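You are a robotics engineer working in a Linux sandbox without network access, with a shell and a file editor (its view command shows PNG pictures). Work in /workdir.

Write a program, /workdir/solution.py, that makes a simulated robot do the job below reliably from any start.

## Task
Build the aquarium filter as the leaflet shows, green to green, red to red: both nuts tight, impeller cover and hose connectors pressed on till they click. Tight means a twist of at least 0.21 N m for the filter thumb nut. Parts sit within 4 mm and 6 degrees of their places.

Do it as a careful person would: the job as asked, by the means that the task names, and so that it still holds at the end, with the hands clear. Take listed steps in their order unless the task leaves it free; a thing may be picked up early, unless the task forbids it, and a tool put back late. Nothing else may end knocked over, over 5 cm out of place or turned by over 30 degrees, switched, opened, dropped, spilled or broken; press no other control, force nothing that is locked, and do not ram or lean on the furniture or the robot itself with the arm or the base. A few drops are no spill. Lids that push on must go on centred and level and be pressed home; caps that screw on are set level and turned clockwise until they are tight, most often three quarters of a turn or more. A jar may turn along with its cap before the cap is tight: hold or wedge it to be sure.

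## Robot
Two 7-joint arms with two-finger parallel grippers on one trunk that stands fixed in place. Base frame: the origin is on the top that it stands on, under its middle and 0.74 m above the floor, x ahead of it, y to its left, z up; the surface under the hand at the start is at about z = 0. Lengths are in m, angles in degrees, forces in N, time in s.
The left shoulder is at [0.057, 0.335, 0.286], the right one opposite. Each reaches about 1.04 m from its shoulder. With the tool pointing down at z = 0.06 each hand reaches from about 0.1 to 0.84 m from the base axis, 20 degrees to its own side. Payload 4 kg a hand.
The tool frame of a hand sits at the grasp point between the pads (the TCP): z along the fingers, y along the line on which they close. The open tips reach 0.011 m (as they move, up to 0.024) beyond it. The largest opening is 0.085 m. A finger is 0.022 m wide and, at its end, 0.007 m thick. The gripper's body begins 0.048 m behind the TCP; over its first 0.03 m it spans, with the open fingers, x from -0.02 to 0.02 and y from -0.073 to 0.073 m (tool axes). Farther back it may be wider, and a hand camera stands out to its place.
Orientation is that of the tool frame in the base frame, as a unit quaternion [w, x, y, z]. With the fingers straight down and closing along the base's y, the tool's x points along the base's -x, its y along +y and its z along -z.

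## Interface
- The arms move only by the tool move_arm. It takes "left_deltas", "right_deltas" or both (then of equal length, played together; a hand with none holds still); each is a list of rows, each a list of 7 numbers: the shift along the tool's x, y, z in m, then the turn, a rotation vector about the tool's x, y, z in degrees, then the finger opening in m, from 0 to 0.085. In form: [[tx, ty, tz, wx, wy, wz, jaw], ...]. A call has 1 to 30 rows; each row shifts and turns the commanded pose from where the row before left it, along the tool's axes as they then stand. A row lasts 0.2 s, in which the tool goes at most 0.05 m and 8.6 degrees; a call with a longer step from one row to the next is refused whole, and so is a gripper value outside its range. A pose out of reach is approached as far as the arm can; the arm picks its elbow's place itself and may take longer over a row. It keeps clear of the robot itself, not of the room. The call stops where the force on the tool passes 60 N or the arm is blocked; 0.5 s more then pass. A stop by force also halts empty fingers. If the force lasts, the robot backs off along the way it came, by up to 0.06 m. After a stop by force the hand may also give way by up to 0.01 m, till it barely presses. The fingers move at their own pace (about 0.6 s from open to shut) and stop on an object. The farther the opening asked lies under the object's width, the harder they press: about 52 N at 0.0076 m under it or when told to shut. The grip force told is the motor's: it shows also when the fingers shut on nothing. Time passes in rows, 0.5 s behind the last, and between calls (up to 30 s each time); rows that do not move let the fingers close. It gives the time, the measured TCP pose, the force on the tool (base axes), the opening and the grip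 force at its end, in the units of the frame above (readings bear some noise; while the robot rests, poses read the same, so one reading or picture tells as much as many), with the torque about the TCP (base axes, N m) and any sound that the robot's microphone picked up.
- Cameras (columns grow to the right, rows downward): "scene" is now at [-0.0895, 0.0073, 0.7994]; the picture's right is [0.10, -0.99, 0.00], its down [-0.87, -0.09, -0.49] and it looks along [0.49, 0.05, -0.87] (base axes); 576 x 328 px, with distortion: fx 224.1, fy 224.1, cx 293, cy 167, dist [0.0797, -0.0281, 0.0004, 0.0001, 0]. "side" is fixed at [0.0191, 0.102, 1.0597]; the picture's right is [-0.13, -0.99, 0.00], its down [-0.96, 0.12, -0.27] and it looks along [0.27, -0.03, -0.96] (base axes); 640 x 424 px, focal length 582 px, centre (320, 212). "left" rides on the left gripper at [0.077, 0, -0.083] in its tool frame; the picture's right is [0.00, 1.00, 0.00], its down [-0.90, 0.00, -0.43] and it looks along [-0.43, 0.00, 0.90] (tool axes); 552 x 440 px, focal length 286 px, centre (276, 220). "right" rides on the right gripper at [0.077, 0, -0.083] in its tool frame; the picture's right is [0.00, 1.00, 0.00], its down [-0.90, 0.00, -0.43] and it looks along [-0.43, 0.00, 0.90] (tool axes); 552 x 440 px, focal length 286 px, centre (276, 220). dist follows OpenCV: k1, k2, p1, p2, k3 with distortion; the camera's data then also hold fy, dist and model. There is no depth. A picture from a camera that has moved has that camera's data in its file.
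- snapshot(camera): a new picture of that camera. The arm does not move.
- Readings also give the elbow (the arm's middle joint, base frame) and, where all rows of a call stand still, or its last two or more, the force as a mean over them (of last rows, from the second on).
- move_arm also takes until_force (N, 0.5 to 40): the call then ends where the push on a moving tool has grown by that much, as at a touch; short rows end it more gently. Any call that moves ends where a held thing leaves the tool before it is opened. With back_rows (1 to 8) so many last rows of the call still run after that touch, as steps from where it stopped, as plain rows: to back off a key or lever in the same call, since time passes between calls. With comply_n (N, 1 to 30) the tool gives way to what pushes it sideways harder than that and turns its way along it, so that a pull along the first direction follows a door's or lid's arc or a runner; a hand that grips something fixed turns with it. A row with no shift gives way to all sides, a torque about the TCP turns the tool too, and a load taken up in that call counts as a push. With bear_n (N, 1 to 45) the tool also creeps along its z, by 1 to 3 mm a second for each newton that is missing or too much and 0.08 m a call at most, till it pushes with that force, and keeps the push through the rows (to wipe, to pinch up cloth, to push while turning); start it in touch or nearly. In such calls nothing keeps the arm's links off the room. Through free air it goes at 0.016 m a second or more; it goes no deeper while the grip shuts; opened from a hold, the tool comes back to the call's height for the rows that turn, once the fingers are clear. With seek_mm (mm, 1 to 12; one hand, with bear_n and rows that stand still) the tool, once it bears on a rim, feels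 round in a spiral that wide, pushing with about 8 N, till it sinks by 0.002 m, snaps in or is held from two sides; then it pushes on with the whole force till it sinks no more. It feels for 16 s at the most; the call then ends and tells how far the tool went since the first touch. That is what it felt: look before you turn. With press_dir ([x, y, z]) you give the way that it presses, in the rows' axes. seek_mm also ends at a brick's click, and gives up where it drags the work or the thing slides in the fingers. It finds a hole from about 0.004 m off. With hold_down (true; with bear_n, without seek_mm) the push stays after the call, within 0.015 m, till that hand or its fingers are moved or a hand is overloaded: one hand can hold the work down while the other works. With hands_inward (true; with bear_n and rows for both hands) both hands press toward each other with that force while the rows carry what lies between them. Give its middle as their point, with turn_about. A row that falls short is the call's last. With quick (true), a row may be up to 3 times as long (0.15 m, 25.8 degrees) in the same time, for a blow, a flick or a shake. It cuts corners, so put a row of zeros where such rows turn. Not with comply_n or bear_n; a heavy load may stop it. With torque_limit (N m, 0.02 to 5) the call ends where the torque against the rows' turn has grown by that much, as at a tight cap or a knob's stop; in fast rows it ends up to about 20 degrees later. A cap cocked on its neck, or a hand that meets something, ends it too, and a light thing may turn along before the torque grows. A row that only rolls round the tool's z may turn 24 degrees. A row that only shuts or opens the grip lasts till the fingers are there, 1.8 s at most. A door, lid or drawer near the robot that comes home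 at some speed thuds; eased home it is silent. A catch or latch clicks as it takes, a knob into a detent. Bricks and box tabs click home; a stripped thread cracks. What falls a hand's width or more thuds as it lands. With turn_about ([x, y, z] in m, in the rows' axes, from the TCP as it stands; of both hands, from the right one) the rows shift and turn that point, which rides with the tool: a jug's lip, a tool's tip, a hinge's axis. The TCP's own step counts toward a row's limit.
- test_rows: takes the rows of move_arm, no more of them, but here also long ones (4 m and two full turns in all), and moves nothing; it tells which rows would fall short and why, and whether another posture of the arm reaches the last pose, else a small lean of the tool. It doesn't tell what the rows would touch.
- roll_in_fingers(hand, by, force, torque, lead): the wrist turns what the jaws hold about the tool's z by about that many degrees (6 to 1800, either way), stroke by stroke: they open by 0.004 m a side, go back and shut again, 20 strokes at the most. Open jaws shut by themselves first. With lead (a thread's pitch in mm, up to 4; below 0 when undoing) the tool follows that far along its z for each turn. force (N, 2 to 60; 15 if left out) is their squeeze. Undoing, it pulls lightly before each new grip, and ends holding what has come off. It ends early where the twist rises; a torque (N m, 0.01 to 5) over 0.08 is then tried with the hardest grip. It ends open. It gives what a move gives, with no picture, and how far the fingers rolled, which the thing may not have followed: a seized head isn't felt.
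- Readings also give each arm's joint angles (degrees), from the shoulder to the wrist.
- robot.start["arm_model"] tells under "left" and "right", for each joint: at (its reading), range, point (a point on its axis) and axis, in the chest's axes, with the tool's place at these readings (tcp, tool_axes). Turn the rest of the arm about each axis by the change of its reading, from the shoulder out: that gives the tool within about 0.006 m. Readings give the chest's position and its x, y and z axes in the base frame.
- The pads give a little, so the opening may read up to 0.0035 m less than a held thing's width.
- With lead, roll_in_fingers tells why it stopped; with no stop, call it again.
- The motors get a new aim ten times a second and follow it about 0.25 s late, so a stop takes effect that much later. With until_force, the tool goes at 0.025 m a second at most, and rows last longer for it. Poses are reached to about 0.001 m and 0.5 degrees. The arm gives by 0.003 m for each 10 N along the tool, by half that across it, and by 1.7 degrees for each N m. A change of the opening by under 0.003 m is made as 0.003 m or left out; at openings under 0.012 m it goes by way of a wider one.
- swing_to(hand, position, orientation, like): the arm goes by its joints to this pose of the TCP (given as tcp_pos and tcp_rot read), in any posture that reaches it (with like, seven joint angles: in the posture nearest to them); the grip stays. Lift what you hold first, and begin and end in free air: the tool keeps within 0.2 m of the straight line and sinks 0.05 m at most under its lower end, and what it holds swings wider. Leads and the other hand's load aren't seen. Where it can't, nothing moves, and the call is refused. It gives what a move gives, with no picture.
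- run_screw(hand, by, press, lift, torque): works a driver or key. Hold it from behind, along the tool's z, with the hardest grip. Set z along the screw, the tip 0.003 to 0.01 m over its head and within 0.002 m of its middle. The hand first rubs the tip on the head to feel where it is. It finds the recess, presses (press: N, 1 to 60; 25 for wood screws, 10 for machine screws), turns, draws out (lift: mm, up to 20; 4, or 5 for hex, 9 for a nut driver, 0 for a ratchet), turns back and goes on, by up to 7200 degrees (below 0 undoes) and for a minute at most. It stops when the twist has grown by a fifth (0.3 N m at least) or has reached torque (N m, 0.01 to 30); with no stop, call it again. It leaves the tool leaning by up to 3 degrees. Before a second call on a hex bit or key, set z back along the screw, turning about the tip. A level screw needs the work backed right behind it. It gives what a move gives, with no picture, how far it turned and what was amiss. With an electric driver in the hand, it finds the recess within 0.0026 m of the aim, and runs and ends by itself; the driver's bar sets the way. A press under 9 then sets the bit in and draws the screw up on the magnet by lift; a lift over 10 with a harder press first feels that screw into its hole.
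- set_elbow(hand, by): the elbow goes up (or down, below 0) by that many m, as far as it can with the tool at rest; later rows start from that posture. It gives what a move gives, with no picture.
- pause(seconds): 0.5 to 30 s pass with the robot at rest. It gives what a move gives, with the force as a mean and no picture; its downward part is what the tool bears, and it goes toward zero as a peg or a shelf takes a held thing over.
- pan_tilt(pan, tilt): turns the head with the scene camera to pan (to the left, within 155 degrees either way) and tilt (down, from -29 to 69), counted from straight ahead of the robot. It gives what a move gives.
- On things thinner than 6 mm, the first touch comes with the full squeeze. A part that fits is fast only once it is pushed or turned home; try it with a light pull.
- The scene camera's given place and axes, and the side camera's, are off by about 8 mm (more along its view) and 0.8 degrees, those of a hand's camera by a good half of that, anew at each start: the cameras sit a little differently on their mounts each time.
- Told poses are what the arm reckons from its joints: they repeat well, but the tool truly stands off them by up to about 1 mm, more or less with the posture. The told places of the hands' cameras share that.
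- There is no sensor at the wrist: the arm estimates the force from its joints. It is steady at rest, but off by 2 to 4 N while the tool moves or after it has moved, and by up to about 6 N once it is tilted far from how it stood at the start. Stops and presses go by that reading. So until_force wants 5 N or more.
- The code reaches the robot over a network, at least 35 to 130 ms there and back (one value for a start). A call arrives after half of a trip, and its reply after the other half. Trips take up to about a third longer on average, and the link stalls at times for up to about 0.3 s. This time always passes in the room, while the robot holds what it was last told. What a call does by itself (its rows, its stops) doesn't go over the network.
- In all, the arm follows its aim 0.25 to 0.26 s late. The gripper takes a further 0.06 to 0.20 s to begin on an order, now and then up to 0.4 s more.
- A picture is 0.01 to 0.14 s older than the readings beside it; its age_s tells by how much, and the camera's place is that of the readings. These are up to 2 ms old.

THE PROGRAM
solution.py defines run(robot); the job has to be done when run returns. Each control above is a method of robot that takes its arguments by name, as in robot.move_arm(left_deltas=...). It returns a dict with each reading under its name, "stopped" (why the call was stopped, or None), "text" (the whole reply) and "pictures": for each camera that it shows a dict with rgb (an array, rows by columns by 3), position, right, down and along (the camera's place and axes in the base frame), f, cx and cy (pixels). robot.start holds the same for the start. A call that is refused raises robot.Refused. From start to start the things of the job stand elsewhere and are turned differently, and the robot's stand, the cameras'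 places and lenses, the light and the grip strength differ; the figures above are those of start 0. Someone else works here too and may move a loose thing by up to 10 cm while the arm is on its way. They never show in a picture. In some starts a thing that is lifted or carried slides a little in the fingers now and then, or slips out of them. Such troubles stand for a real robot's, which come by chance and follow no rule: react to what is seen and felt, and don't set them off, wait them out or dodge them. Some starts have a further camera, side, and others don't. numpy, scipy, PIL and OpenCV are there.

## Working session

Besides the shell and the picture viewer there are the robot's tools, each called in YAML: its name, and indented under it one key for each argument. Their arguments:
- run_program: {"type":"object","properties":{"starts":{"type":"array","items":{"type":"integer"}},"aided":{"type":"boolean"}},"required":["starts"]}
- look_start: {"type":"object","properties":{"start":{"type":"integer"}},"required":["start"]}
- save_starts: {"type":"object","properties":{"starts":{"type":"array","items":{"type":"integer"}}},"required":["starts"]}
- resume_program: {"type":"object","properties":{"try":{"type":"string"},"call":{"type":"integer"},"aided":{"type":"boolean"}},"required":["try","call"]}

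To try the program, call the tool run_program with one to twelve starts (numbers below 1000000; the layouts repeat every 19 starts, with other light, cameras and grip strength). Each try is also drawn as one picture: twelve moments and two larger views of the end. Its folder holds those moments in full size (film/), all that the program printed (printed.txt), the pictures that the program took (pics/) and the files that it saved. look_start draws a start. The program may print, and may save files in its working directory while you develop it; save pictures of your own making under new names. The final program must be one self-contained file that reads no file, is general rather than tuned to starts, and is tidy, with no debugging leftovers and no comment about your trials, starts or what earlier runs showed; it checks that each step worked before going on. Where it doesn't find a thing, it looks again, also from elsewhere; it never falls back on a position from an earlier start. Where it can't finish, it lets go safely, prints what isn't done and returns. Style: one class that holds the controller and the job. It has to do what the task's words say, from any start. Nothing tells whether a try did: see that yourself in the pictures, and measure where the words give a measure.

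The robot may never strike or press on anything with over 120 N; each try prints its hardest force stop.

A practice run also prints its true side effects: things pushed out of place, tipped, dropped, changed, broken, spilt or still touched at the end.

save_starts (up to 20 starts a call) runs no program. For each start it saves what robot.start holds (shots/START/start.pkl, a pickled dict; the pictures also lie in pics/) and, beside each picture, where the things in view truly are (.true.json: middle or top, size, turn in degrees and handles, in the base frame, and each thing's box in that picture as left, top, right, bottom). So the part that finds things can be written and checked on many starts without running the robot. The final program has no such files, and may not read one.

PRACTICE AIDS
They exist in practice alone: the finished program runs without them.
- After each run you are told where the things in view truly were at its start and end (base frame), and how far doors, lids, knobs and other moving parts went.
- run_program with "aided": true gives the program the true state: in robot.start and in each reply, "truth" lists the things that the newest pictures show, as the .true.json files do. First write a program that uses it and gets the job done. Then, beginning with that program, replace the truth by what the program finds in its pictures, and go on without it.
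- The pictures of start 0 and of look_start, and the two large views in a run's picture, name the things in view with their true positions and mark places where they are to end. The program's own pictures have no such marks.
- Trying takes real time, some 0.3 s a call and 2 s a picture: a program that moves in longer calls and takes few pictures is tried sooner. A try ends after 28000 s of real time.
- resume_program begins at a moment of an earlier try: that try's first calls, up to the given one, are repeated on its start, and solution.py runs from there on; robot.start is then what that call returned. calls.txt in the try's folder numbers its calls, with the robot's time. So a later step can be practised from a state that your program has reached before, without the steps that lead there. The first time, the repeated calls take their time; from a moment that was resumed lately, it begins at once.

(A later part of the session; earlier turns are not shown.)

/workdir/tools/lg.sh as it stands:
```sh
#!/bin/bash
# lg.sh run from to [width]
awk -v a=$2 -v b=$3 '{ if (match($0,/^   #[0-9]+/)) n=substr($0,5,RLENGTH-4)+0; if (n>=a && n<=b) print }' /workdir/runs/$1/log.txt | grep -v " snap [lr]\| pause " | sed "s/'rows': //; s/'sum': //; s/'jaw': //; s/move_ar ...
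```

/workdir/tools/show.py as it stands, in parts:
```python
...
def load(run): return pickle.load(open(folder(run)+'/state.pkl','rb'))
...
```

```bash
cd /workdir && cat runs/012_start46/log.txt | cut -c1-420; echo; tools/lg.sh 012_start29 108 136 330
```

```text
   #1 t2 move_arm l {'rows': 4, 'sum': [0.0, 0.0, -109.9, 0.0, 0.0, 0.0], 'jaw': 85.0} -> [542.5, -0.4, 413.5] F [1.0, -0.1, -1.2] M [0.0, 0.32, -0.23] gap 85.3 0N  left hand out of reach, approached as far as the arm can: row 4 (row 4: joint 6 at its end (1 is at the shoulder); short by 0.008 m and 0.0 degrees) 
   #2 t2 move_arm l {'rows': 3, 'sum': [-0.2, -0.2, -80.0, 0.0, 0.0, 0.0], 'jaw': 85.0} -> [542.1, 0.3, 415.9] F [0.4, 1.2, -2.1] M [-0.21, 0.16, -0.02] gap 85.3 0N  left hand out of reach, approached as far as the arm can: row 1 (row 1: joint 6 at its end (1 is at the shoulder); short by 0.023 m and 0.0 degrees) 
END []

 #108 t220 l {1, [0.2, 0.2, 26.2, 0.0, -0.0, -0.0], 10.0} -> [227.8, -158.2, 130.3] F [-1.0, 0.1, 0.7] gap 15.9 34N 
load cover score 0.72 fill 0.99 n 134 tries 1 change (0.12 -0.04 -0.04 | 0.04 -0.13 -0.00) ERR 0.8 -0.2 1.3 tilt 0/0
track case score 0.70 fill 0.99 n 538 (0.15 -0.02 0.40 | 0.03 0.05 0.01) [230.0 -87.5 0.5 yaw -91.8 tilt 0.2] ERR 0.9 0.4 0.5 tilt 0/0
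 #111 t221 l {1, [0.1, 0.2, 3.7, 0.0, 0.1, -0.0], 10.0} -> [227.6, -158.3, 126.8] F [-1.7, 1.6, 0.2] gap 15.9 34N 
 at (0.20 -0.29 20.37 | 0.01 -0.15 -0.08)
 #112 t224 l {'until_force': 6, 13, [0.0, 0.0, 12.4], 10.0} -> [227.6, -158.7, 113.8] F [-1.8, 0.4, -0.6] gap 15.9 34N 
 at (-0.17 -0.07 7.37 | 0.01 -0.15 -0.08)
 #113 t227 l {'until_force': 6, 8, [0.0, 0.0, 7.4], 10.0} -> [227.7, -158.9, 107.7] F [-0.1, 0.4, 2.3] gap 15.9 34N 
 #114 t228 l {'bear_n': 14, 'press_dir': [0.0011521078988869782, 0.0025113210824402516, 0.9999961829496198], 5, [0.0, 0.0, 0.0], 10.0} -> [227.7, -159.2, 107.5] F [-0.6, 2.9, 14.6] gap 15.9 33N 
 #115 t230 l {'bear_n': 28, 'press_dir': [-0.001715380747550135, 0.0010276290259216428, 0.9999980007217398], 5, [0.0, 0.0, 0.0], 10.0} -> [228.0, -158.9, 105.1] F [-3.7, 9.4, 28.1] gap 15.9 34N heard: snap {'heard': 'snap'}
 #116 t230 l {1, [-0.0, -0.0, -7.8], 10.0} -> [228.0, -158.9, 105.1] F [-2.0, 3.7, 14.5] gap 15.9 34N 
 TRUTH #117 impeller cover now [0.227, -0.159, 0.077] 26.0 0 was [0.369, 0.045, 0.017]
 #117 t233 l {1, [0.0, 0.0, 0.0], 23.0} -> [228.0, -158.8, 105.1] F [-1.4, 0.0, -0.1] gap 22.9 0N 
 #118 t234 l {3, [-0.0, -0.1, -30.0], 23.0} -> [227.3, -158.6, 127.9] F [-2.1, 1.9, -1.6] gap 22.9 0N 
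SETBACK #118 the hand fell short
 #120 t238 l {'until_force': 15, 13, [0.1, -0.1, -50.0], 23.0} -> [227.4, -158.9, 177.6] F [-0.1, 1.1, -1.2] gap 22.9 0N 
 #121 t240 l {1, [0.0, 0.0, 0.0], 85.0} -> [227.4, -159.0, 177.3] F [-0.1, 1.1, -1.2] gap 85.3 0N 
pick cover left lean 0 fits True cost 3.4 cpu 34
 #122 t242 l {1, [0.0, -0.0, -22.3], 34.0} -> [227.3, -158.6, 199.3] F [-1.1, 1.8, -1.1] gap 33.6 0N 
 #123 t244 swing_to l {[0.228, -0.159, 0.2]} -> [228.0, -158.9, 199.9] F [0.4, 0.8, -0.5] gap 33.6 0N 
 #124 t245 l {1, [0.0, 0.0, 24.5], 34.0} -> [228.5, -159.0, 175.6] F [-1.1, 0.1, -0.6] gap 33.6 0N 
track cover score 0.81 fill 0.99 n 127 (1.14 0.33 0.34 | -0.12 -0.31 -0.00) [227.9 -157.9 59.9 yaw 88.2 tilt 0.4] ERR 0.9 1.0 -0.6 tilt 0/0
 #127 t247 l {2, [-0.8, 0.5, 44.7, 0.1, -0.3, 0.0], 34.0} -> [227.3, -158.1, 130.9] F [0.6, 2.2, -0.2] gap 33.6 0N 
track cover score 0.77 fill 0.99 n 133 (-0.01 -0.15 -0.03 | -0.29 -0.05 0.00) [228.1 -157.9 59.8 yaw 88.2 tilt 0.7] ERR 1.0 1.0 -0.7 tilt 1/0
 #130 t249 l {1, [0.1, 0.1, 3.0, 0.3, -0.0, -0.0], 34.0} -> [227.0, -158.6, 128.1] F [-0.4, 2.0, 0.7] gap 33.6 0N 
 #131 t251 l {'until_force': 8, 6, [0.2, 0.2, 22.0], 34.0} -> [227.8, -157.7, 105.2] F [0.6, 1.0, 0.5] gap 33.6 0N 
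 #132 t252 l {1, [0.0, 0.0, 0.0], 10.0} -> [227.5, -157.6, 106.2] F [-0.6, 1.0, -0.5] gap 15.1 29N 
 TRUTH #133 filter case now [0.23, -0.1, 0.06] -93.0 0 was [0.229, -0.088, 0.06]
 TRUTH #133 filter impeller now [0.227, -0.17, 0.054] -156.0 0 was [0.228, -0.159, 0.054]
 #133 t254 l {3, [-0.2, -0.2, -30.0], 10.0} -> [227.7, -157.9, 135.2] F [0.3, 1.6, 2.4] gap 15.1 28N heard: pop {'heard': 'pop'}
load cover score 0.69 fill 0.99 n 133 tries 1 change (-1.14 -0.02 -0.33 | -0.16 7.62 -0.00) ERR -0.1 -0.3 1.4 tilt 7/7
 #136 t256 l {2, [-0.5, -0.5, -64.2], 10.0} -> [228.2, -157.4, 199.3] F [1.0, 1.5, 0.4] gap 15.1 28N 
```

```bash
cd /workdir && for s in 31 33 34 35 36 37 45 60; do echo "-- $s"; grep -B3 -A4 -m1 "heard: snap" runs/012_start$s/log.txt | grep "^   #" | sed "s/'press_dir': \[[^]]*\], //; s/'rows': //; s/'sum': //; s/'jaw': //; s/move_arm //; s/ M \[[^]]*\]//" | cut -c1-190; done
```

```text
-- 31
   #113 t237 l {'until_force': 6, 9, [0.1, 0.0, 8.9, 0.0, 0.0, 0.0], 10.0} -> [275.4, 48.1, 108.2] F [-1.2, 0.5, 2.8] gap 16.0 35N STOP stopped in row 9 (left hand): the force on the tool ch
   #114 t239 l {'bear_n': 14, 5, [0.0, 0.0, 0.0, 0.0, 0.0, 0.0], 10.0} -> [275.8, 47.6, 107.8] F [-2.3, 2.1, 13.7] gap 16.0 35N   
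   #115 t241 l {'bear_n': 28, 5, [0.0, 0.0, 0.0, 0.0, 0.0, 0.0], 10.0} -> [275.7, 47.9, 105.5] F [-3.9, 5.7, 25.5] gap 16.0 36N  heard: snap {'heard': 'snap'}
   #116 t242 l {1, [-0.0, 0.0, -7.0, 0.0, 0.0, 0.0], 10.0} -> [275.7, 47.9, 105.5] F [-1.8, 2.4, 9.8] gap 16.0 35N   
   #117 t243 l {1, [0.0, 0.0, 0.0, 0.0, 0.0, 0.0], 23.0} -> [275.7, 47.9, 105.3] F [-0.8, 0.5, 1.4] gap 22.7 0N   
   #118 t244 l {3, [-0.2, 0.0, -30.0, 0.0, 0.0, 0.0], 23.0} -> [275.7, 48.1, 132.2] F [-0.4, -0.3, 0.5] gap 22.7 0N   
-- 33
   #160 t332 l {'until_force': 6, 8, [0.1, -0.0, 8.0, 0.0, 0.0, 0.0], 10.0} -> [278.1, -102.3, 107.5] F [2.0, -0.1, 3.6] gap 15.7 33N   
   #161 t334 l {'bear_n': 14, 5, [0.0, 0.0, 0.0, 0.0, 0.0, 0.0], 10.0} -> [278.1, -102.6, 107.4] F [0.7, 1.5, 12.6] gap 15.7 32N   
   #162 t336 l {'bear_n': 28, 5, [0.0, 0.0, 0.0, 0.0, 0.0, 0.0], 10.0} -> [278.2, -102.4, 104.9] F [-1.8, 7.7, 28.5] gap 15.7 33N  heard: snap {'heard': 'snap'}
   #163 t336 l {1, [-0.0, 0.0, -7.9, 0.0, 0.0, 0.0], 10.0} -> [278.2, -102.3, 104.9] F [0.4, 2.8, 13.7] gap 15.7 33N   
   #164 t338 l {1, [0.0, 0.0, 0.0, 0.0, 0.0, 0.0], 23.0} -> [278.2, -102.3, 104.8] F [1.9, -0.7, 0.9] gap 22.7 0N   
   #165 t340 l {3, [-0.1, 0.0, -30.0, 0.0, 0.0, 0.0], 23.0} -> [278.0, -102.2, 129.3] F [1.0, 0.2, -1.5] gap 22.7 0N   
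-- 34
   #182 t354 r {'until_force': 6, 9, [0.1, -0.1, 8.6, 0.0, 0.0, 0.0], 10.0} -> [241.3, -93.0, 115.5] F [0.5, 1.7, 3.2] gap 15.9 44N STOP stopped in row 3 (right hand): the force on the tool 
   #183 t355 r {'bear_n': 14, 5, [0.0, 0.0, 0.0, 0.0, 0.0, 0.0], 10.0} -> [241.3, -93.5, 115.1] F [-0.2, -0.2, 12.8] gap 15.9 44N   
   #184 t357 r {'bear_n': 28, 5, [0.0, 0.0, 0.0, 0.0, 0.0, 0.0], 10.0} -> [241.8, -91.6, 106.6] F [-2.3, 0.0, 25.8] gap 15.9 43N  heard: snap {'heard': 'snap'}
   #185 t358 r {1, [-0.0, 0.0, -7.1, 0.0, 0.0, 0.0], 10.0} -> [241.8, -91.6, 106.6] F [-0.3, 3.2, 7.6] gap 15.9 43N   
   #186 t359 r {1, [0.0, 0.0, 0.0, 0.0, 0.0, 0.0], 23.0} -> [241.8, -91.5, 106.5] F [0.8, 2.9, 0.7] gap 22.8 0N   
   #187 t360 r {3, [-0.1, 0.1, -30.0, 0.0, 0.0, 0.0], 23.0} -> [241.1, -92.8, 135.0] F [1.7, 1.5, -1.7] gap 22.8 0N   
-- 35
   #112 t225 l {'until_force': 6, 12, [0.1, -0.0, 11.8, 0.0, 0.0, 0.0], 10.0} -> [247.3, -131.6, 113.5] F [-0.7, 1.1, -0.1] gap 15.5 22N   
   #113 t227 l {'until_force': 6, 8, [0.1, -0.0, 7.8, 0.0, 0.0, 0.0], 10.0} -> [247.6, -132.1, 107.3] F [-0.8, 0.5, 3.2] gap 15.5 24N   
   #114 t229 l {'bear_n': 14, 5, [0.0, 0.0, 0.0, 0.0, 0.0, 0.0], 10.0} -> [247.6, -131.8, 106.1] F [-2.0, 3.4, 13.1] gap 15.5 23N  heard: snap {'heard': 'snap'}
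   #115 t230 l {1, [-0.0, 0.0, -3.3, 0.0, 0.0, 0.0], 10.0} -> [247.5, -131.9, 106.1] F [-0.6, 1.7, 7.8] gap 15.5 23N   
   #116 t231 l {1, [0.0, 0.0, 0.0, 0.0, 0.0, 0.0], 23.0} -> [247.5, -131.8, 105.9] F [-0.8, 0.1, -0.3] gap 23.7 0N   
   #117 t232 l {3, [-0.2, 0.1, -30.0, 0.0, 0.0, 0.0], 23.0} -> [247.5, -131.6, 132.1] F [0.6, -0.3, -1.0] gap 23.7 0N   
-- 36
   #113 t248 l {'until_force': 6, 9, [0.0, -0.0, 8.4, 0.0, 0.0, 0.0], 10.0} -> [313.4, 44.0, 107.9] F [-0.9, 0.6, 6.1] gap 15.1 29N   
   #114 t250 l {'bear_n': 14, 5, [0.0, 0.0, 0.0, 0.0, 0.0, 0.0], 10.0} -> [313.5, 43.5, 107.7] F [-0.8, 0.8, 12.5] gap 14.8 29N   
   #115 t251 l {'bear_n': 28, 5, [0.0, 0.0, 0.0, 0.0, 0.0, 0.0], 10.0} -> [313.2, 43.7, 105.2] F [-5.5, 3.3, 29.7] gap 14.8 29N  heard: snap {'heard': 'snap'}
   #116 t252 l {1, [-0.0, 0.0, -8.3, 0.0, 0.0, 0.0], 10.0} -> [313.2, 43.7, 105.2] F [-1.9, -0.3, 9.4] gap 14.8 29N   
   #117 t254 l {1, [0.0, 0.0, 0.0, 0.0, 0.0, 0.0], 23.0} -> [313.1, 43.7, 105.1] F [-0.9, -0.2, 0.8] gap 23.2 0N   
   #118 t255 l {3, [-0.0, 0.1, -30.0, 0.0, 0.0, 0.0], 23.0} -> [313.3, 44.5, 132.0] F [0.0, 0.8, 0.5] gap 23.2 0N   
-- 37
   #113 t235 l {'until_force': 6, 9, [0.0, -0.0, 8.3, 0.0, 0.0, 0.0], 10.0} -> [290.2, -99.4, 107.4] F [2.5, 2.1, 3.6] gap 16.0 31N STOP stopped in row 9 (left hand): the force on the tool c
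   #114 t237 l {'bear_n': 14, 5, [0.0, 0.0, 0.0, 0.0, 0.0, 0.0], 10.0} -> [290.3, -99.6, 107.2] F [2.3, 5.2, 14.2] gap 16.0 30N   
   #115 t239 l {'bear_n': 28, 5, [0.0, 0.0, 0.0, 0.0, 0.0, 0.0], 10.0} -> [290.6, -99.3, 105.0] F [-0.8, 7.7, 25.3] gap 16.0 30N  heard: snap {'heard': 'snap'}
   #116 t239 l {1, [0.0, 0.0, -7.0, 0.0, 0.0, 0.0], 10.0} -> [290.5, -99.2, 105.0] F [2.5, 3.3, 12.8] gap 16.0 31N   
   #117 t241 l {1, [0.0, 0.0, 0.0, 0.0, 0.0, 0.0], 23.0} -> [290.6, -99.2, 104.9] F [2.2, 0.7, 0.6] gap 22.8 0N   
   #118 t242 l {3, [0.1, -0.0, -30.0, 0.0, 0.0, 0.0], 23.0} -> [289.4, -99.0, 128.7] F [1.7, 0.0, 1.3] gap 22.8 0N   
-- 45
   #142 t320 l {'until_force': 6, 9, [0.0, 0.0, 8.2, 0.0, 0.0, 0.0], 10.0} -> [282.7, -108.8, 107.8] F [2.5, -0.1, 2.6] gap 15.7 28N   
   #143 t322 l {'bear_n': 14, 5, [0.0, 0.0, 0.0, 0.0, 0.0, 0.0], 10.0} -> [283.4, -109.0, 107.3] F [1.4, 1.5, 13.5] gap 15.7 28N   
   #144 t323 l {'bear_n': 28, 5, [0.0, 0.0, 0.0, 0.0, 0.0, 0.0], 10.0} -> [283.4, -108.8, 104.9] F [-1.0, 8.8, 29.0] gap 15.7 27N  heard: snap {'heard': 'snap'}
   #145 t324 l {1, [0.0, -0.0, -8.1, 0.0, 0.0, 0.0], 10.0} -> [283.4, -108.8, 104.9] F [1.8, 3.0, 12.1] gap 15.7 27N   
   #146 t325 l {1, [0.0, 0.0, 0.0, 0.0, 0.0, 0.0], 23.0} -> [283.3, -108.6, 104.8] F [2.3, -0.1, 0.1] gap 22.7 0N   
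   #147 t327 l {3, [0.0, -0.1, -30.0, 0.0, 0.0, 0.0], 23.0} -> [282.3, -108.8, 128.7] F [2.6, 0.5, -0.9] gap 22.7 0N   
-- 60
   #112 t227 l {'until_force': 6, 13, [0.0, -0.1, 12.2, 0.0, 0.0, 0.0], 10.0} -> [283.6, 30.0, 114.0] F [-1.3, 0.5, 0.0] gap 15.6 26N   
   #113 t229 l {'until_force': 6, 9, [0.0, -0.1, 8.9, 0.0, 0.0, 0.0], 10.0} -> [283.8, 29.7, 107.3] F [0.1, -0.1, 1.8] gap 15.6 25N STOP stopped in row 9 (left hand): the force on the tool c
   #114 t231 l {'bear_n': 14, 5, [0.0, 0.0, 0.0, 0.0, 0.0, 0.0], 10.0} -> [284.0, 29.7, 105.8] F [-2.0, 0.8, 14.5] gap 15.6 26N  heard: snap {'heard': 'snap'}
   #115 t232 l {1, [0.0, 0.0, -3.7, 0.0, 0.0, 0.0], 10.0} -> [284.0, 29.7, 105.9] F [-0.4, -1.1, 5.7] gap 15.6 25N   
   #116 t233 l {1, [0.0, 0.0, 0.0, 0.0, 0.0, 0.0], 23.0} -> [284.0, 29.7, 105.8] F [0.0, -0.6, 0.7] gap 23.8 0N   
   #117 t234 l {3, [0.0, 0.2, -30.0, 0.0, 0.0, 0.0], 23.0} -> [283.9, 29.9, 133.8] F [0.4, 0.6, 0.1] gap 23.8 0N   
```

```bash
cd /workdir && tools/lg.sh 012_start32 88 160 260 | grep -v "^ at" | head -70
```

```text
track case score 0.73 fill 0.99 n 662 (-0.15 0.15 -0.12 | 0.01 0.03 -0.05) [286.1 -249.1 0.7 yaw -90.0 tilt 0.1] ERR 1.1 0.9 0.7 tilt 0/0
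confirm impeller score 0.90 fill 0.93 n 90 (-0.42 0.46 -0.21 | -0.32 -0.29 -0.13) off [-0.4 0.5 -0.2] tilt 0.4 ERR 0.6 0.4 0.4 tilt 0/0
===== cover #89
pick cover right lean 45 fits False cost 1.6 cpu 36
 #90 t215 r {2, [-0.3, 0.1, -44.9], 62.0} -> [286.4, -320.0, 201.2] F [-1.7, 0.8, -1.9] gap 62.0 0N 
 #91 t220 swing_to r {[0.165, -0.422, 0.2]} -> [165.6, -422.2, 199.9] F [-1.4, -0.1, -0.4] gap 62.5 0N 
 #92 t221 r {4, [74.3, -0.0, 74.3], 62.0} -> [165.7, -421.5, 94.1] F [-0.6, -0.2, -0.4] gap 62.0 0N 
track cover score 0.77 fill 0.99 n 174 (-1.36 0.97 0.28 | -0.00 -0.00 0.00) [160.2 -415.0 0.3 yaw 120.0 tilt 0.0] ERR 0.2 -1.0 -0.2 tilt 0/0
 #95 t224 r {2, [32.6, 1.0, 30.7, 0.0, -0.0, -0.0], 62.0} -> [164.7, -423.1, 49.7] F [0.2, -0.8, -0.9] gap 62.0 0N 
track cover score 0.73 fill 0.99 n 160 (-0.30 -0.13 0.06 | -0.00 -0.01 0.00) [160.5 -415.2 0.3 yaw 120.0 tilt 0.0] ERR 0.5 -1.2 -0.2 tilt 0/0
 #98 t225 r {1, [2.3, -0.1, 1.9, 0.0, -0.0, -0.0], 62.0} -> [165.3, -423.9, 46.9] F [-0.3, -0.1, -0.5] gap 62.0 0N 
 #99 t227 r {'until_force': 8, 6, [15.6, 0.0, 15.6], 62.0} -> [165.3, -424.0, 25.0] F [-0.9, -1.1, 1.0] gap 62.0 0N 
 #100 t228 r {1, [0.0, 0.0, 0.0], 40.0} -> [165.3, -424.2, 25.1] F [-1.0, -1.0, 1.1] gap 44.0 20N 
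 #101 t229 r {3, [-21.2, -0.0, -21.2], 40.0} -> [165.2, -424.0, 55.7] F [-0.8, -0.3, -1.6] gap 44.0 20N 
load cover score 0.75 fill 0.99 n 124 tries 1 change (-0.44 -0.03 0.31 | 0.03 -1.15 -0.07) ERR 0.7 -0.7 0.1 tilt 1/0
set down [280.0 -500.0 0.0 yaw 90.0 tilt 0.0]
 #104 t232 r {5, [-102.4, -0.0, -102.3], 40.0} -> [164.8, -423.3, 200.1] F [-0.6, -0.8, -1.2] gap 44.0 20N 
 #105 t234 swing_to r {[0.28, -0.511, 0.2]} -> [279.8, -510.9, 199.6] F [-1.7, -2.2, -0.6] gap 44.0 19N 
 #106 t235 r {5, [100.5, -0.2, 104.7], 40.0} -> [279.1, -510.8, 55.1] F [-0.3, -2.2, -0.9] gap 44.0 20N 
load cover score 0.78 fill 0.99 n 124 tries 1 change (0.04 0.07 -0.07 | -0.03 -0.29 0.07) ERR 0.5 -1.3 0.0 tilt 0/1
 #109 t238 r {3, [17.2, -0.1, 18.1, 0.0, 0.3, -0.1], 40.0} -> [279.5, -510.4, 29.7] F [-1.2, -1.6, -0.8] gap 44.0 20N 
 #110 t240 r {'until_force': 6, 9, [6.2, -0.0, 6.5], 40.0} -> [279.5, -511.3, 25.4] F [-1.1, -2.2, -0.3] gap 43.5 19N STOP row 9 (right hand): force 
 TRUTH #111 impeller cover now [0.28, -0.5, 0.017] -133.0 0 was [0.16, -0.414, 0.017]
 #111 t241 r {1, [0.0, 0.0, 0.0], 51.0} -> [279.5, -511.1, 25.4] F [-0.5, -2.7, -0.9] gap 50.8 0N 
 #112 t242 r {3, [-20.7, 0.0, -21.7], 51.0} -> [280.1, -510.4, 55.2] F [0.1, -1.8, -1.2] gap 50.8 0N 
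 #113 t243 r {1, [-20.7, 0.0, -21.7], 85.0} -> [279.7, -510.3, 85.2] F [-1.5, -2.0, -1.7] gap 85.3 0N 
pick cover right lean 0 fits True cost 2.8 cpu 36
 #114 t245 r {4, [-79.0, 0.0, -83.0], 34.0} -> [279.7, -511.2, 200.8] F [-1.0, -3.0, -1.0] gap 33.5 0N 
 #115 t247 swing_to r {[0.28, -0.5, 0.2]} -> [279.9, -499.8, 200.0] F [-0.8, 0.4, -0.3] gap 33.5 0N 
 #116 t249 r {3, [0.0, 0.0, 84.0], 34.0} -> [280.0, -500.2, 115.5] F [-0.5, -0.2, -0.4] gap 33.5 0N 
track cover score 0.85 fill 0.99 n 163 (-0.43 -0.47 0.64 | 0.00 0.00 0.00) [280.6 -499.8 0.6 yaw 150.0 tilt 0.0] ERR 0.6 0.2 0.1 tilt 0/0
 #119 t251 r {2, [0.4, -0.5, 44.4, -0.0, 0.0, -0.0], 34.0} -> [279.5, -499.7, 71.3] F [-0.2, -0.4, 0.2] gap 33.5 0N 
track cover score 0.82 fill 0.99 n 173 (0.23 0.10 0.14 | -0.00 0.00 -0.00) [280.4 -499.8 0.8 yaw 150.0 tilt 0.0] ERR 0.3 0.2 0.3 tilt 0/0
 #122 t253 r {1, [-0.2, 0.1, 2.9], 34.0} -> [279.6, -499.8, 68.6] F [-1.4, 1.4, -0.1] gap 33.5 0N 
 #123 t254 r {'until_force': 8, 6, [-0.0, -0.0, 22.0], 34.0} -> [280.0, -499.9, 46.8] F [-0.4, 0.1, -0.1] gap 33.5 0N 
 #124 t256 r {1, [0.0, 0.0, 0.0], 10.0} -> [279.9, -499.9, 46.9] F [-0.4, 0.1, 0.1] gap 15.5 28N 
 #125 t257 r {3, [0.0, 0.0, -30.0], 10.0} -> [279.5, -499.8, 76.4] F [-0.6, -0.9, -2.6] gap 15.5 27N 
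load cover score 0.71 fill 0.99 n 134 tries 1 change (0.33 0.00 -0.11 | -0.03 0.03 -0.00) ERR 1.0 -1.2 0.9 tilt 0/0
 #128 t260 r {5, [0.0, 0.0, -163.3], 10.0} -> [280.3, -499.2, 240.5] F [-0.1, 0.2, -1.7] gap 15.5 27N 
 #129 swing_to right {[0.286, -0.32, 0.24]} REFUSED it found no way there; nothing moved
 #130 swing_to right {[0.286, -0.32, 0.24]} REFUSED it found no way there; nothing moved
 #131 swing_to right {[0.286, -0.32, 0.24]} REFUSED it found no way there; nothing moved
 #132 t262 r {2, [0.0, 0.0, -40.0], 10.0} -> [280.6, -499.6, 280.8] F [0.6, 0.3, -1.5] gap 15.5 28N 
 #133 swing_to right {[0.286, -0.32, 0.28]} REFUSED it found no way there; nothing moved
 #134 swing_to right {[0.286, -0.32, 0.28]} REFUSED it found no way there; nothing moved
 #135 swing_to right {[0.286, -0.32, 0.28]} REFUSED it found no way there; nothing moved
 #136 t263 r {2, [0.0, 0.0, -40.0], 10.0} -> [280.2, -499.2, 320.1] F [0.4, 0.7, -0.9] gap 15.5 27N 
 #137 swing_to right {[0.286, -0.32, 0.32]} REFUSED it found no way there; nothing moved
 #138 swing_to right {[0.286, -0.32, 0.32]} REFUSED it found no way there; nothing moved
 #139 swing_to right {[0.286, -0.32, 0.32]} REFUSED it found no way there; nothing moved
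 #140 t264 r {2, [0.0, 0.0, -40.0], 10.0} -> [280.2, -499.5, 360.6] F [-1.1, -0.3, -1.8] gap 15.5 27N 
 #141 swing_to right {[0.286, -0.32, 0.36]} REFUSED it found no way there; nothing moved
 #142 swing_to right {[0.286, -0.32, 0.36]} REFUSED it found no way there; nothing moved
 #143 swing_to right {[0.286, -0.32, 0.36]} REFUSED it found no way there; nothing moved
 #144 t265 r {2, [0.0, 0.0, -40.0], 10.0} -> [280.1, -499.3, 400.1] F [-1.2, 0.0, -1.0] gap 15.5 28N 
 #145 swing_to right {[0.286, -0.32, 0.4]} REFUSED it found no way there; nothing moved
 #146 swing_to right {[0.286, -0.32, 0.4]} REFUSED it found no way there; nothing moved
 #147 swing_to right {[0.286, -0.32, 0.4]} REFUSED it found no way there; nothing moved
 #148 t267 r {2, [0.0, 0.0, -40.0], 10.0} -> [280.5, -499.7, 440.3] F [-0.1, -0.2, -1.3] gap 15.5 27N 
 #149 swing_to right {[0.286, -0.32, 0.44]} REFUSED it found no way there; nothing moved
 #150 swing_to right {[0.286, -0.32, 0.44]} REFUSED it found no way there; nothing moved
 #151 swing_to right {[0.286, -0.32, 0.44]} REFUSED it found no way there; nothing moved
 #152 t268 r {2, [0.0, 0.0, -40.0], 10.0} -> [280.2, -499.8, 479.7] F [0.6, -0.7, -1.0] gap 15.5 28N 
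 #153 swing_to right {[0.286, -0.32, 0.48]} REFUSED it found no way there; nothing moved
 #154 swing_to right {[0.286, -0.32, 0.48]} REFUSED it found no way there; nothing moved
 #155 swing_to right {[0.286, -0.32, 0.48]} REFUSED it found no way there; nothing moved
SETBACK #155 the right hand finds no way
 #157 swing_to right {[0.286, -0.32, 0.2]} REFUSED it found no way there; nothing moved
 #158 swing_to right {[0.286, -0.32, 0.2]} REFUSED it found no way there; nothing moved
 #159 t276 swing_to r {[0.286, -0.32, 0.2]} -> [286.1, -321.0, 199.7] F [0.5, 0.4, -1.4] gap 15.5 27N 
```

```bash
cd /workdir && grep -h "REFUSED" runs/012_start*/log.txt | sed 's/.*REFUSED//' | sed 's/[0-9]\+\.[0-9]*/N/g' | sort | uniq -c | sort -rn | cut -c1-400; for s in 29 31 32 33 34 35 36 37 45 60; do echo $s $(grep -c swing_to runs/012_start$s/log.txt) $(grep -c REFUSED runs/012_start$s/log.txt); done
```

```text
    204  it found no way there; nothing moved
29 47 0
31 57 0
32 80 23
33 210 162
34 59 18
35 51 0
36 46 0
37 61 1
45 43 0
60 98 0
```

```bash
cd /workdir && ls runs/012_start32 | head; sed -n '127,132p;155,160p' runs/012_start32/calls.txt | cut -c1-400; python3 -c "
import pickle
d=pickle.load(open('runs/012_start32/state.pkl','rb'))
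print(d['start']['arm_model']['right']['range'])
"
```

```text
calls.txt
film
film.png
log.txt
pics
printed.txt
solution.py
state.pkl
views000.pkl
views080.pkl
127 258.1 s snapshot
128 260.2 s move_arm
129 261.5 s move_arm
130 262.8 s move_arm
131 264.1 s move_arm
132 265.4 s move_arm
155 302.4 s swing_to
156 308.2 s swing_to
157 309.2 s move_arm
158 310.2 s pause
159 310.3 s snapshot
160 311.3 s move_arm
[[-175.0, 175.0], [-126.0, 126.0], [-175.0, 175.0], [2.0, 145.0], [-175.0, 175.0], [-117.0, 117.0], [-175.0, 175.0]]
```

```bash
cd /workdir && tools/lg.sh 012_start33 318 362 200 | grep -v "^ at" | awk '{k=$0; sub(/#[0-9]+/,"",k); if (k!=p) print; p=k}' | head -40; echo; tools/lg.sh 012_start34 218 275 200 | grep -v "^ at" | awk '{k=$0; sub(/#[0-9]+/,"",k); if (k!=p) print; p=k}' | head -60
```

```text
 #318 t578 r {1, [-0.5, 0.1, -30.0], 85.0} -> [278.7, -4.7, 150.6] F [-0.5, -0.3, -1.5] gap 84.8 0N 
track case score 0.78 fill 0.99 n 406 (0.26 0.30 -0.50 | 0.01 0.06 -0.03) [278.7 -29.8 0.5 yaw -90.1 tilt 0.2] ERR 1.7 2.0 0.5 tilt 0/0
confirm blue foam score 0.87 fill 0.93 n 84 (1.10 0.05 0.41 | -0.26 -0.41 0.02) off [1.1 0. 0.4] tilt 0.5 ERR 0.9 1.7 0.8 tilt 0/0
===== black foam #320
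pick black foam right lean 45 fits False cost 1.4 cpu 52
 #321 t583 r {2, [-0.8, 0.1, -49.0], 56.8} -> [278.3, -4.7, 198.7] F [-2.1, -0.2, -2.0] gap 56.8 0N 
 #322 t588 swing_to r {[0.474, 0.095, 0.2]} -> [473.8, 95.2, 200.4] F [-2.1, 1.4, -1.0] gap 56.8 0N 
 #323 t588 r {2, [29.3, 0.0, 29.3], 56.8} -> [474.2, 95.0, 158.4] F [-0.9, 0.0, -2.7] gap 56.8 0N 
track black foam score 0.73 fill 0.99 n 112 (0.44 -2.08 0.69 | 0.00 0.01 -0.31) [482.3 94.1 0.4 yaw -91.2 tilt 0.0] ERR -0.7 1.1 0.2 tilt 0/0
 #326 t591 r {2, [32.8, -0.4, 29.9, 0.2, -0.0, 0.2], 56.8} -> [472.2, 94.3, 113.9] F [-1.2, 0.1, -2.2] gap 56.8 0N 
track black foam score 0.63 fill 0.99 n 132 (0.42 0.81 0.41 | 0.02 0.03 -0.38) [483.1 93.7 0.8 yaw -91.5 tilt 0.0] ERR 0.1 0.7 0.6 tilt 0/0
 #329 t593 r {1, [1.3, -0.4, 2.4, 0.2, -0.0, 0.3], 56.8} -> [472.9, 93.7, 111.6] F [-1.3, 1.0, 0.0] gap 56.8 0N 
 #330 t594 r {'until_force': 8, 6, [15.6, -0.0, 15.6], 56.8} -> [472.5, 94.2, 88.9] F [-1.0, -0.7, -1.4] gap 56.8 0N 
 #331 t596 r {1, [0.0, 0.0, 0.0], 28.8} -> [472.5, 94.5, 90.3] F [-1.2, 0.0, 0.5] gap 30.5 6N 
 #332 t597 r {3, [-21.2, 0.0, -21.2], 28.8} -> [472.3, 93.6, 120.2] F [-1.5, 0.2, -1.3] gap 30.5 5N 
load black foam score 0.70 fill 0.99 n 98 tries 1 change (-4.01 -0.16 1.20 | -0.25 0.46 0.18) ERR 3.3 1.1 2.4 tilt 1/0 BAD
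set down [430.0 40.0 -0.3 yaw 0.0 tilt 0.0]
 #335 t600 r {5, [-113.4, 0.0, -113.3], 28.8} -> [472.4, 93.6, 280.4] F [-1.4, 1.1, -1.7] gap 30.5 5N 
 #336 swing_to right {[0.43, 0.026, 0.28]} REFUSED it found no way there; nothing moved
 #339 t601 r {2, [-28.3, 0.0, -28.3], 28.8} -> [472.8, 93.7, 320.6] F [-1.4, 1.3, -2.4] gap 30.5 5N 
 #340 swing_to right {[0.43, 0.026, 0.32]} REFUSED it found no way there; nothing moved
 #343 t603 r {2, [-28.3, 0.0, -28.3], 28.8} -> [472.5, 93.9, 360.2] F [-1.5, 1.1, -1.9] gap 30.5 5N 
 #344 swing_to right {[0.43, 0.026, 0.36]} REFUSED it found no way there; nothing moved
 #347 t604 r {2, [-28.3, 0.0, -28.3], 28.8} -> [472.1, 93.8, 400.1] F [-1.9, 0.7, -0.8] gap 30.5 6N 
 #348 swing_to right {[0.43, 0.026, 0.4]} REFUSED it found no way there; nothing moved
 #351 t606 r {2, [-28.3, 0.0, -28.3], 28.8} -> [472.1, 93.7, 440.7] F [-1.3, 0.3, -1.8] gap 30.5 5N 
 #352 swing_to right {[0.43, 0.026, 0.44]} REFUSED it found no way there; nothing moved
 #355 t607 r {2, [-28.3, 0.0, -28.3], 28.8} -> [473.2, 93.5, 479.7] F [-1.5, 0.0, -0.8] gap 30.5 6N 
 #356 swing_to right {[0.43, 0.026, 0.48]} REFUSED it found no way there; nothing moved
SETBACK #358 the right hand finds no way
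set down [430.0 40.0 -0.3 yaw 0.0 tilt 0.0]
 #360 swing_to right {[0.43, 0.026, 0.2]} REFUSED it found no way there; nothing moved

 #218 t400 r {3, [0.0, 0.1, -30.0], 85.0} -> [248.9, -23.0, 119.9] F [-0.6, 1.5, -1.6] gap 85.2 0N 
 #219 t401 r {1, [0.0, 0.1, -30.0], 85.0} -> [249.6, -23.4, 149.8] F [-0.8, 0.9, -1.5] gap 85.2 0N 
track case score 0.71 fill 0.99 n 704 (0.04 -0.18 0.29 | 0.01 0.03 -0.01) [249.4 -22.6 0.6 yaw -96.2 tilt 0.2] ERR 0.4 -0.4 0.6 tilt 0/0
confirm grid score 0.64 fill 0.99 n 101 (1.04 0.42 8.54 | 0.05 -0.93 -0.16) off [1. 0.4 8.5] tilt 0.9 ERR 0.6 -0.1 9.1 tilt 1/0 BAD
SETBACK #221 the grid is not home
 #223 t407 r {'until_force': 15, 13, [0.1, 0.1, -50.0], 85.0} -> [249.9, -23.3, 199.7] F [-1.0, 1.4, -1.5] gap 85.2 0N 
 #224 t408 r {1, [0.0, 0.0, 0.0], 85.0} -> [249.8, -23.3, 199.4] F [-0.8, 1.3, -1.5] gap 85.2 0N 
pick grid left lean 0 fits True cost 2.0 cpu 44
 #225 t414 swing_to r {[0.25, -0.7, 0.42]} -> [249.5, -700.1, 420.4] F [0.8, 2.7, -0.9] gap 85.2 0N 
 #226 t420 swing_to l {[0.25, -0.023, 0.2]} -> [249.3, -23.5, 200.1] F [-0.1, -1.4, 0.6] gap 85.2 0N 
 #227 t421 l {1, [-0.6, 0.0, 31.8], 85.0} -> [249.3, -23.5, 167.5] F [1.2, -2.4, -0.8] gap 85.2 0N 
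track grid score 0.74 fill 0.99 n 95 (1.17 0.78 -0.11 | -1.01 -4.01 -0.37) [248.9 -23.7 15.0 yaw 83.3 tilt 3.1] ERR -1.2 -1.9 8.9 tilt 3/0 BAD
 #230 t423 l {2, [4.5, 2.5, 45.2, 1.0, -4.0, 0.4], 85.0} -> [246.5, -27.5, 122.6] F [0.1, -2.9, 0.3] gap 85.2 0N 
track grid score 0.55 fill 0.99 n 103 (0.24 0.68 -0.38 | -0.39 -1.44 -0.43) [248.3 -23.4 14.6 yaw 82.9 tilt 4.6] ERR -2.3 -2.6 8.4 tilt 5/0 BAD
 #233 t425 l {1, [2.0, 1.3, 3.4, 0.4, -1.4, 0.4], 85.0} -> [245.8, -29.0, 119.2] F [-0.6, -1.4, -1.4] gap 85.2 0N 
 #234 t427 l {'until_force': 8, 6, [1.7, 0.6, 21.9], 85.0} -> [245.2, -29.6, 97.3] F [-1.3, -2.4, -1.8] gap 85.2 0N 
 #235 t428 l {1, [0.0, 0.0, 0.0], 77.0} -> [246.9, -30.0, 98.0] F [2.8, -1.1, 1.5] gap 80.1 19N 
 #236 t429 l {3, [-2.3, -0.8, -29.9], 77.0} -> [245.2, -29.3, 127.8] F [-1.4, -1.0, -1.6] gap 80.1 18N 
load grid score 0.66 fill 0.98 n 106 tries 1 change (-3.52 -0.21 6.62 | 0.02 3.34 0.14) ERR 0.5 -2.8 2.4 tilt 2/1
 #239 t432 l {3, [-5.5, -1.8, -72.3], 77.0} -> [245.3, -29.2, 200.0] F [-0.9, -1.7, -1.3] gap 80.1 18N 
 #240 t432 swing_to l {[0.249, -0.027, 0.2]} -> [248.7, -27.4, 200.0] F [-0.1, -1.9, -1.0] gap 80.1 18N 
 #241 t433 l {1, [-0.1, 0.1, 4.9], 77.0} -> [248.3, -26.5, 194.7] F [-1.5, -1.4, -1.6] gap 80.1 18N 
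load grid score 0.91 fill 0.91 n 129 tries 1 change (-2.61 0.27 2.74 | -0.71 1.09 -0.74) ERR 0.9 -0.6 -0.5 tilt 2/2
track case score 0.76 fill 0.99 n 450 (0.20 -0.90 -0.44 | 0.00 0.01 0.31) [248.5 -22.7 0.1 yaw -95.9 tilt 0.2] ERR 0.5 -0.5 0.1 tilt 0/0
 #244 t435 l {1, [4.4, 0.7, 23.7, 0.7, -1.1, 0.4], 77.0} -> [247.5, -30.4, 171.1] F [-2.3, -1.2, -0.1] gap 80.1 18N 
load grid score 0.90 fill 0.92 n 128 tries 1 change (-0.06 -0.02 0.07 | -0.10 0.06 -0.05) ERR 0.3 -0.1 -0.1 tilt 1/1
track case score 0.74 fill 0.99 n 482 (-0.12 -0.33 -0.40 | 0.00 -0.02 0.00) [248.2 -22.5 -0.3 yaw -95.9 tilt 0.2] ERR 0.2 -0.3 -0.3 tilt 0/0
 #247 t437 l {1, [0.2, 0.4, 4.3, 0.1, -0.0, 0.0], 77.0} -> [247.0, -29.0, 166.8] F [-0.9, -2.0, -0.6] gap 80.1 18N 
 #248 t440 l {'until_force': 6, 12, [0.9, 0.2, 11.9], 77.0} -> [246.9, -30.1, 154.9] F [-0.1, -1.3, 1.6] gap 80.1 18N 
 #249 t444 l {'until_force': 9, 18, [3.9, 0.7, 51.9], 77.0} -> [248.0, -30.2, 102.1] F [-1.7, -0.5, -0.3] gap 80.1 19N 
 #250 t446 l {'until_force': 6, 8, [0.5, 0.1, 6.2], 77.0} -> [247.8, -30.3, 98.4] F [-3.4, -0.9, 4.0] gap 80.1 19N 
 #251 t448 l {1, [0.0, 0.0, 0.0], 85.0} -> [248.0, -30.2, 98.4] F [-2.2, -1.4, -1.0] gap 85.2 0N 
 #252 t449 l {3, [-2.2, -0.4, -29.9], 85.0} -> [247.8, -30.9, 126.7] F [0.1, -3.2, -0.6] gap 85.2 0N 
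 #253 t450 l {1, [-2.2, -0.4, -29.9], 85.0} -> [248.1, -30.7, 156.3] F [-1.8, -3.1, -0.8] gap 85.2 0N 
track case score 0.77 fill 0.99 n 761 (0.13 -0.05 0.17 | -0.01 0.03 -0.00) [248.1 -22.6 -0.1 yaw -95.9 tilt 0.2] ERR 0.1 -0.5 -0.1 tilt 0/0
confirm grid score 0.94 fill 0.99 n 72 (0.25 -0.59 -0.15 | 0.14 0.51 0.31) off [-0.3 0.6 -0.1] tilt 0.5 ERR -0.3 -1.3 -0.3 tilt 1/0
===== grid #255
pick grid right lean 15 fits True cost 2.7 cpu 45
 #256 t452 l {2, [-3.2, -0.6, -43.1], 85.0} -> [248.0, -30.2, 199.4] F [0.8, -1.5, -0.8] gap 85.2 0N 
 #257 t459 swing_to l {[0.25, 0.7, 0.42]} -> [249.8, 700.7, 420.1] F [-0.1, -2.7, 0.2] gap 85.2 0N 
 #258 t466 swing_to r {[0.309, 0.288, 0.32]} -> [308.4, 289.0, 319.6] F [1.7, 1.0, 0.0] gap 85.2 0N 
 #259 t468 r {5, [-37.3, -1.3, 155.0], 85.0} -> [308.7, 288.2, 160.2] F [-0.9, 2.4, 1.0] gap 85.2 0N 
track grid score 0.76 fill 0.97 n 82 (5.00 1.99 -0.11 | -0.17 1.40 0.33) [309.6 282.1 5.1 yaw -108.7 tilt 0.3] ERR 2.4 -5.8 0.1 tilt 0/0 BAD
 #262 t470 r {2, [-17.7, 1.9, 42.0, 0.2, 1.4, -0.3], 85.0} -> [308.3, 280.2, 115.3] F [-0.1, 2.3, 1.4] gap 85.2 0N 
track grid score 0.61 fill 0.99 n 106 (-1.02 -0.46 0.67 | -0.18 0.31 -0.19) [309.5 283.2 5.7 yaw -108.9 tilt 0.3] ERR 2.3 -5.0 0.7 tilt 0/0 BAD
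 #265 t472 r {1, [-0.1, -0.2, 2.4, 0.1, 0.3, 0.2], 85.0} -> [308.5, 281.4, 113.1] F [0.5, 1.2, 1.8] gap 85.2 0N 
 #266 t474 r {'until_force': 8, 6, [-5.8, -0.0, 21.2], 85.0} -> [308.5, 281.0, 91.4] F [-0.9, 2.5, 3.5] gap 85.2 0N 
 #267 t475 r {1, [0.0, 0.0, 0.0], 77.0} -> [308.4, 281.1, 91.5] F [-0.5, 2.3, 3.7] gap 80.1 19N 
 #268 t476 r {3, [7.9, 0.1, -28.9], 77.0} -> [308.2, 281.3, 121.6] F [-0.5, 2.7, -1.1] gap 80.1 19N 
load grid score 0.75 fill 0.99 n 107 tries 2 change (-0.10 -0.01 12.02 | 0.02 -23.46 -0.10) ERR -6.0 -19.3 -7.9 tilt 23/4 BAD
SETBACK #270 the right hand finds no way
 #272 t483 r {'until_force': 15, 13, [13.3, 0.1, -48.2], 77.0} -> [308.1, 280.9, 171.2] F [-0.6, 2.1, -0.5] gap 80.1 19N 
SETBACK #272 the right hand finds no way
 #274 t488 r {'until_force': 15, 13, [13.3, 0.1, -48.2], 77.0} -> [308.4, 281.1, 221.4] F [-0.3, 2.1, -0.7] gap 80.1 19N 
SETBACK #274 the right hand finds no way
```

```bash
cd /workdir/tools && python3 show.py 012_start34 3 1.1 221 229 261 264 270 243
```

```text
(no output)
```

View /workdir/view/a.png

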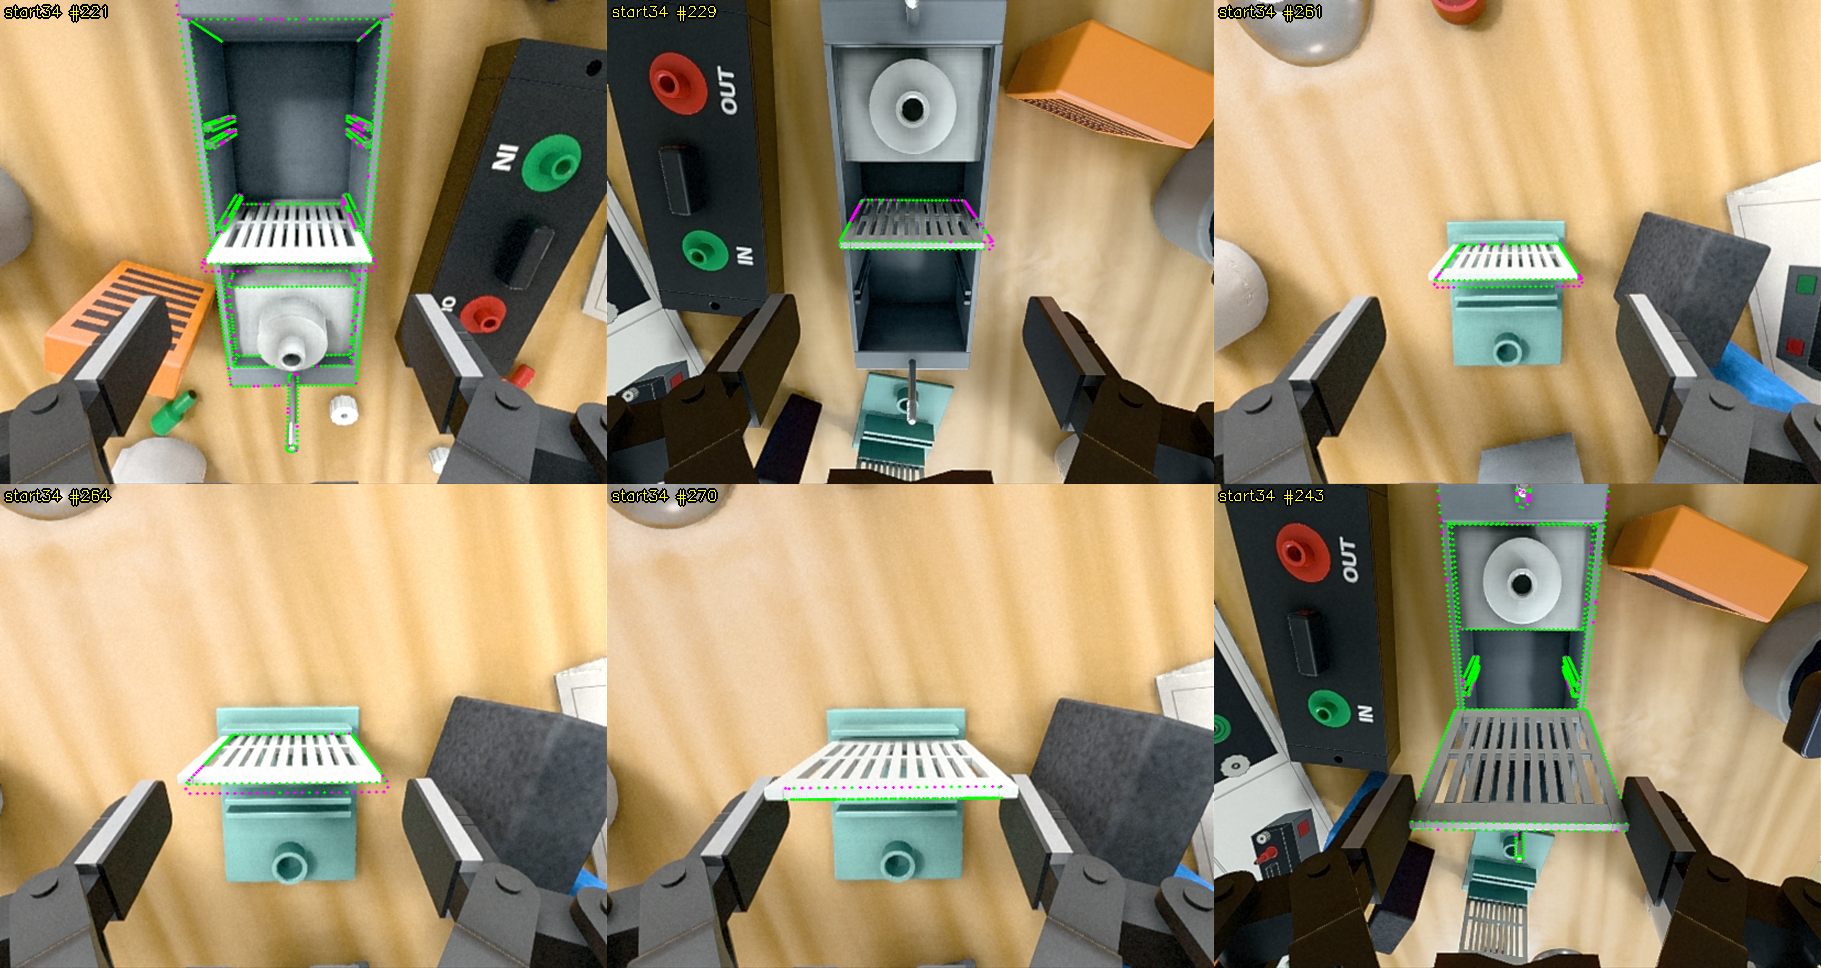

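```bash
cd /workdir/tools && CROP="(130,130,420,360)" python3 show.py 012_start31 3 2.0 372 -372 88 012_start60 346 012_start29 141 012_start35 335
```

```text
(no output)
```

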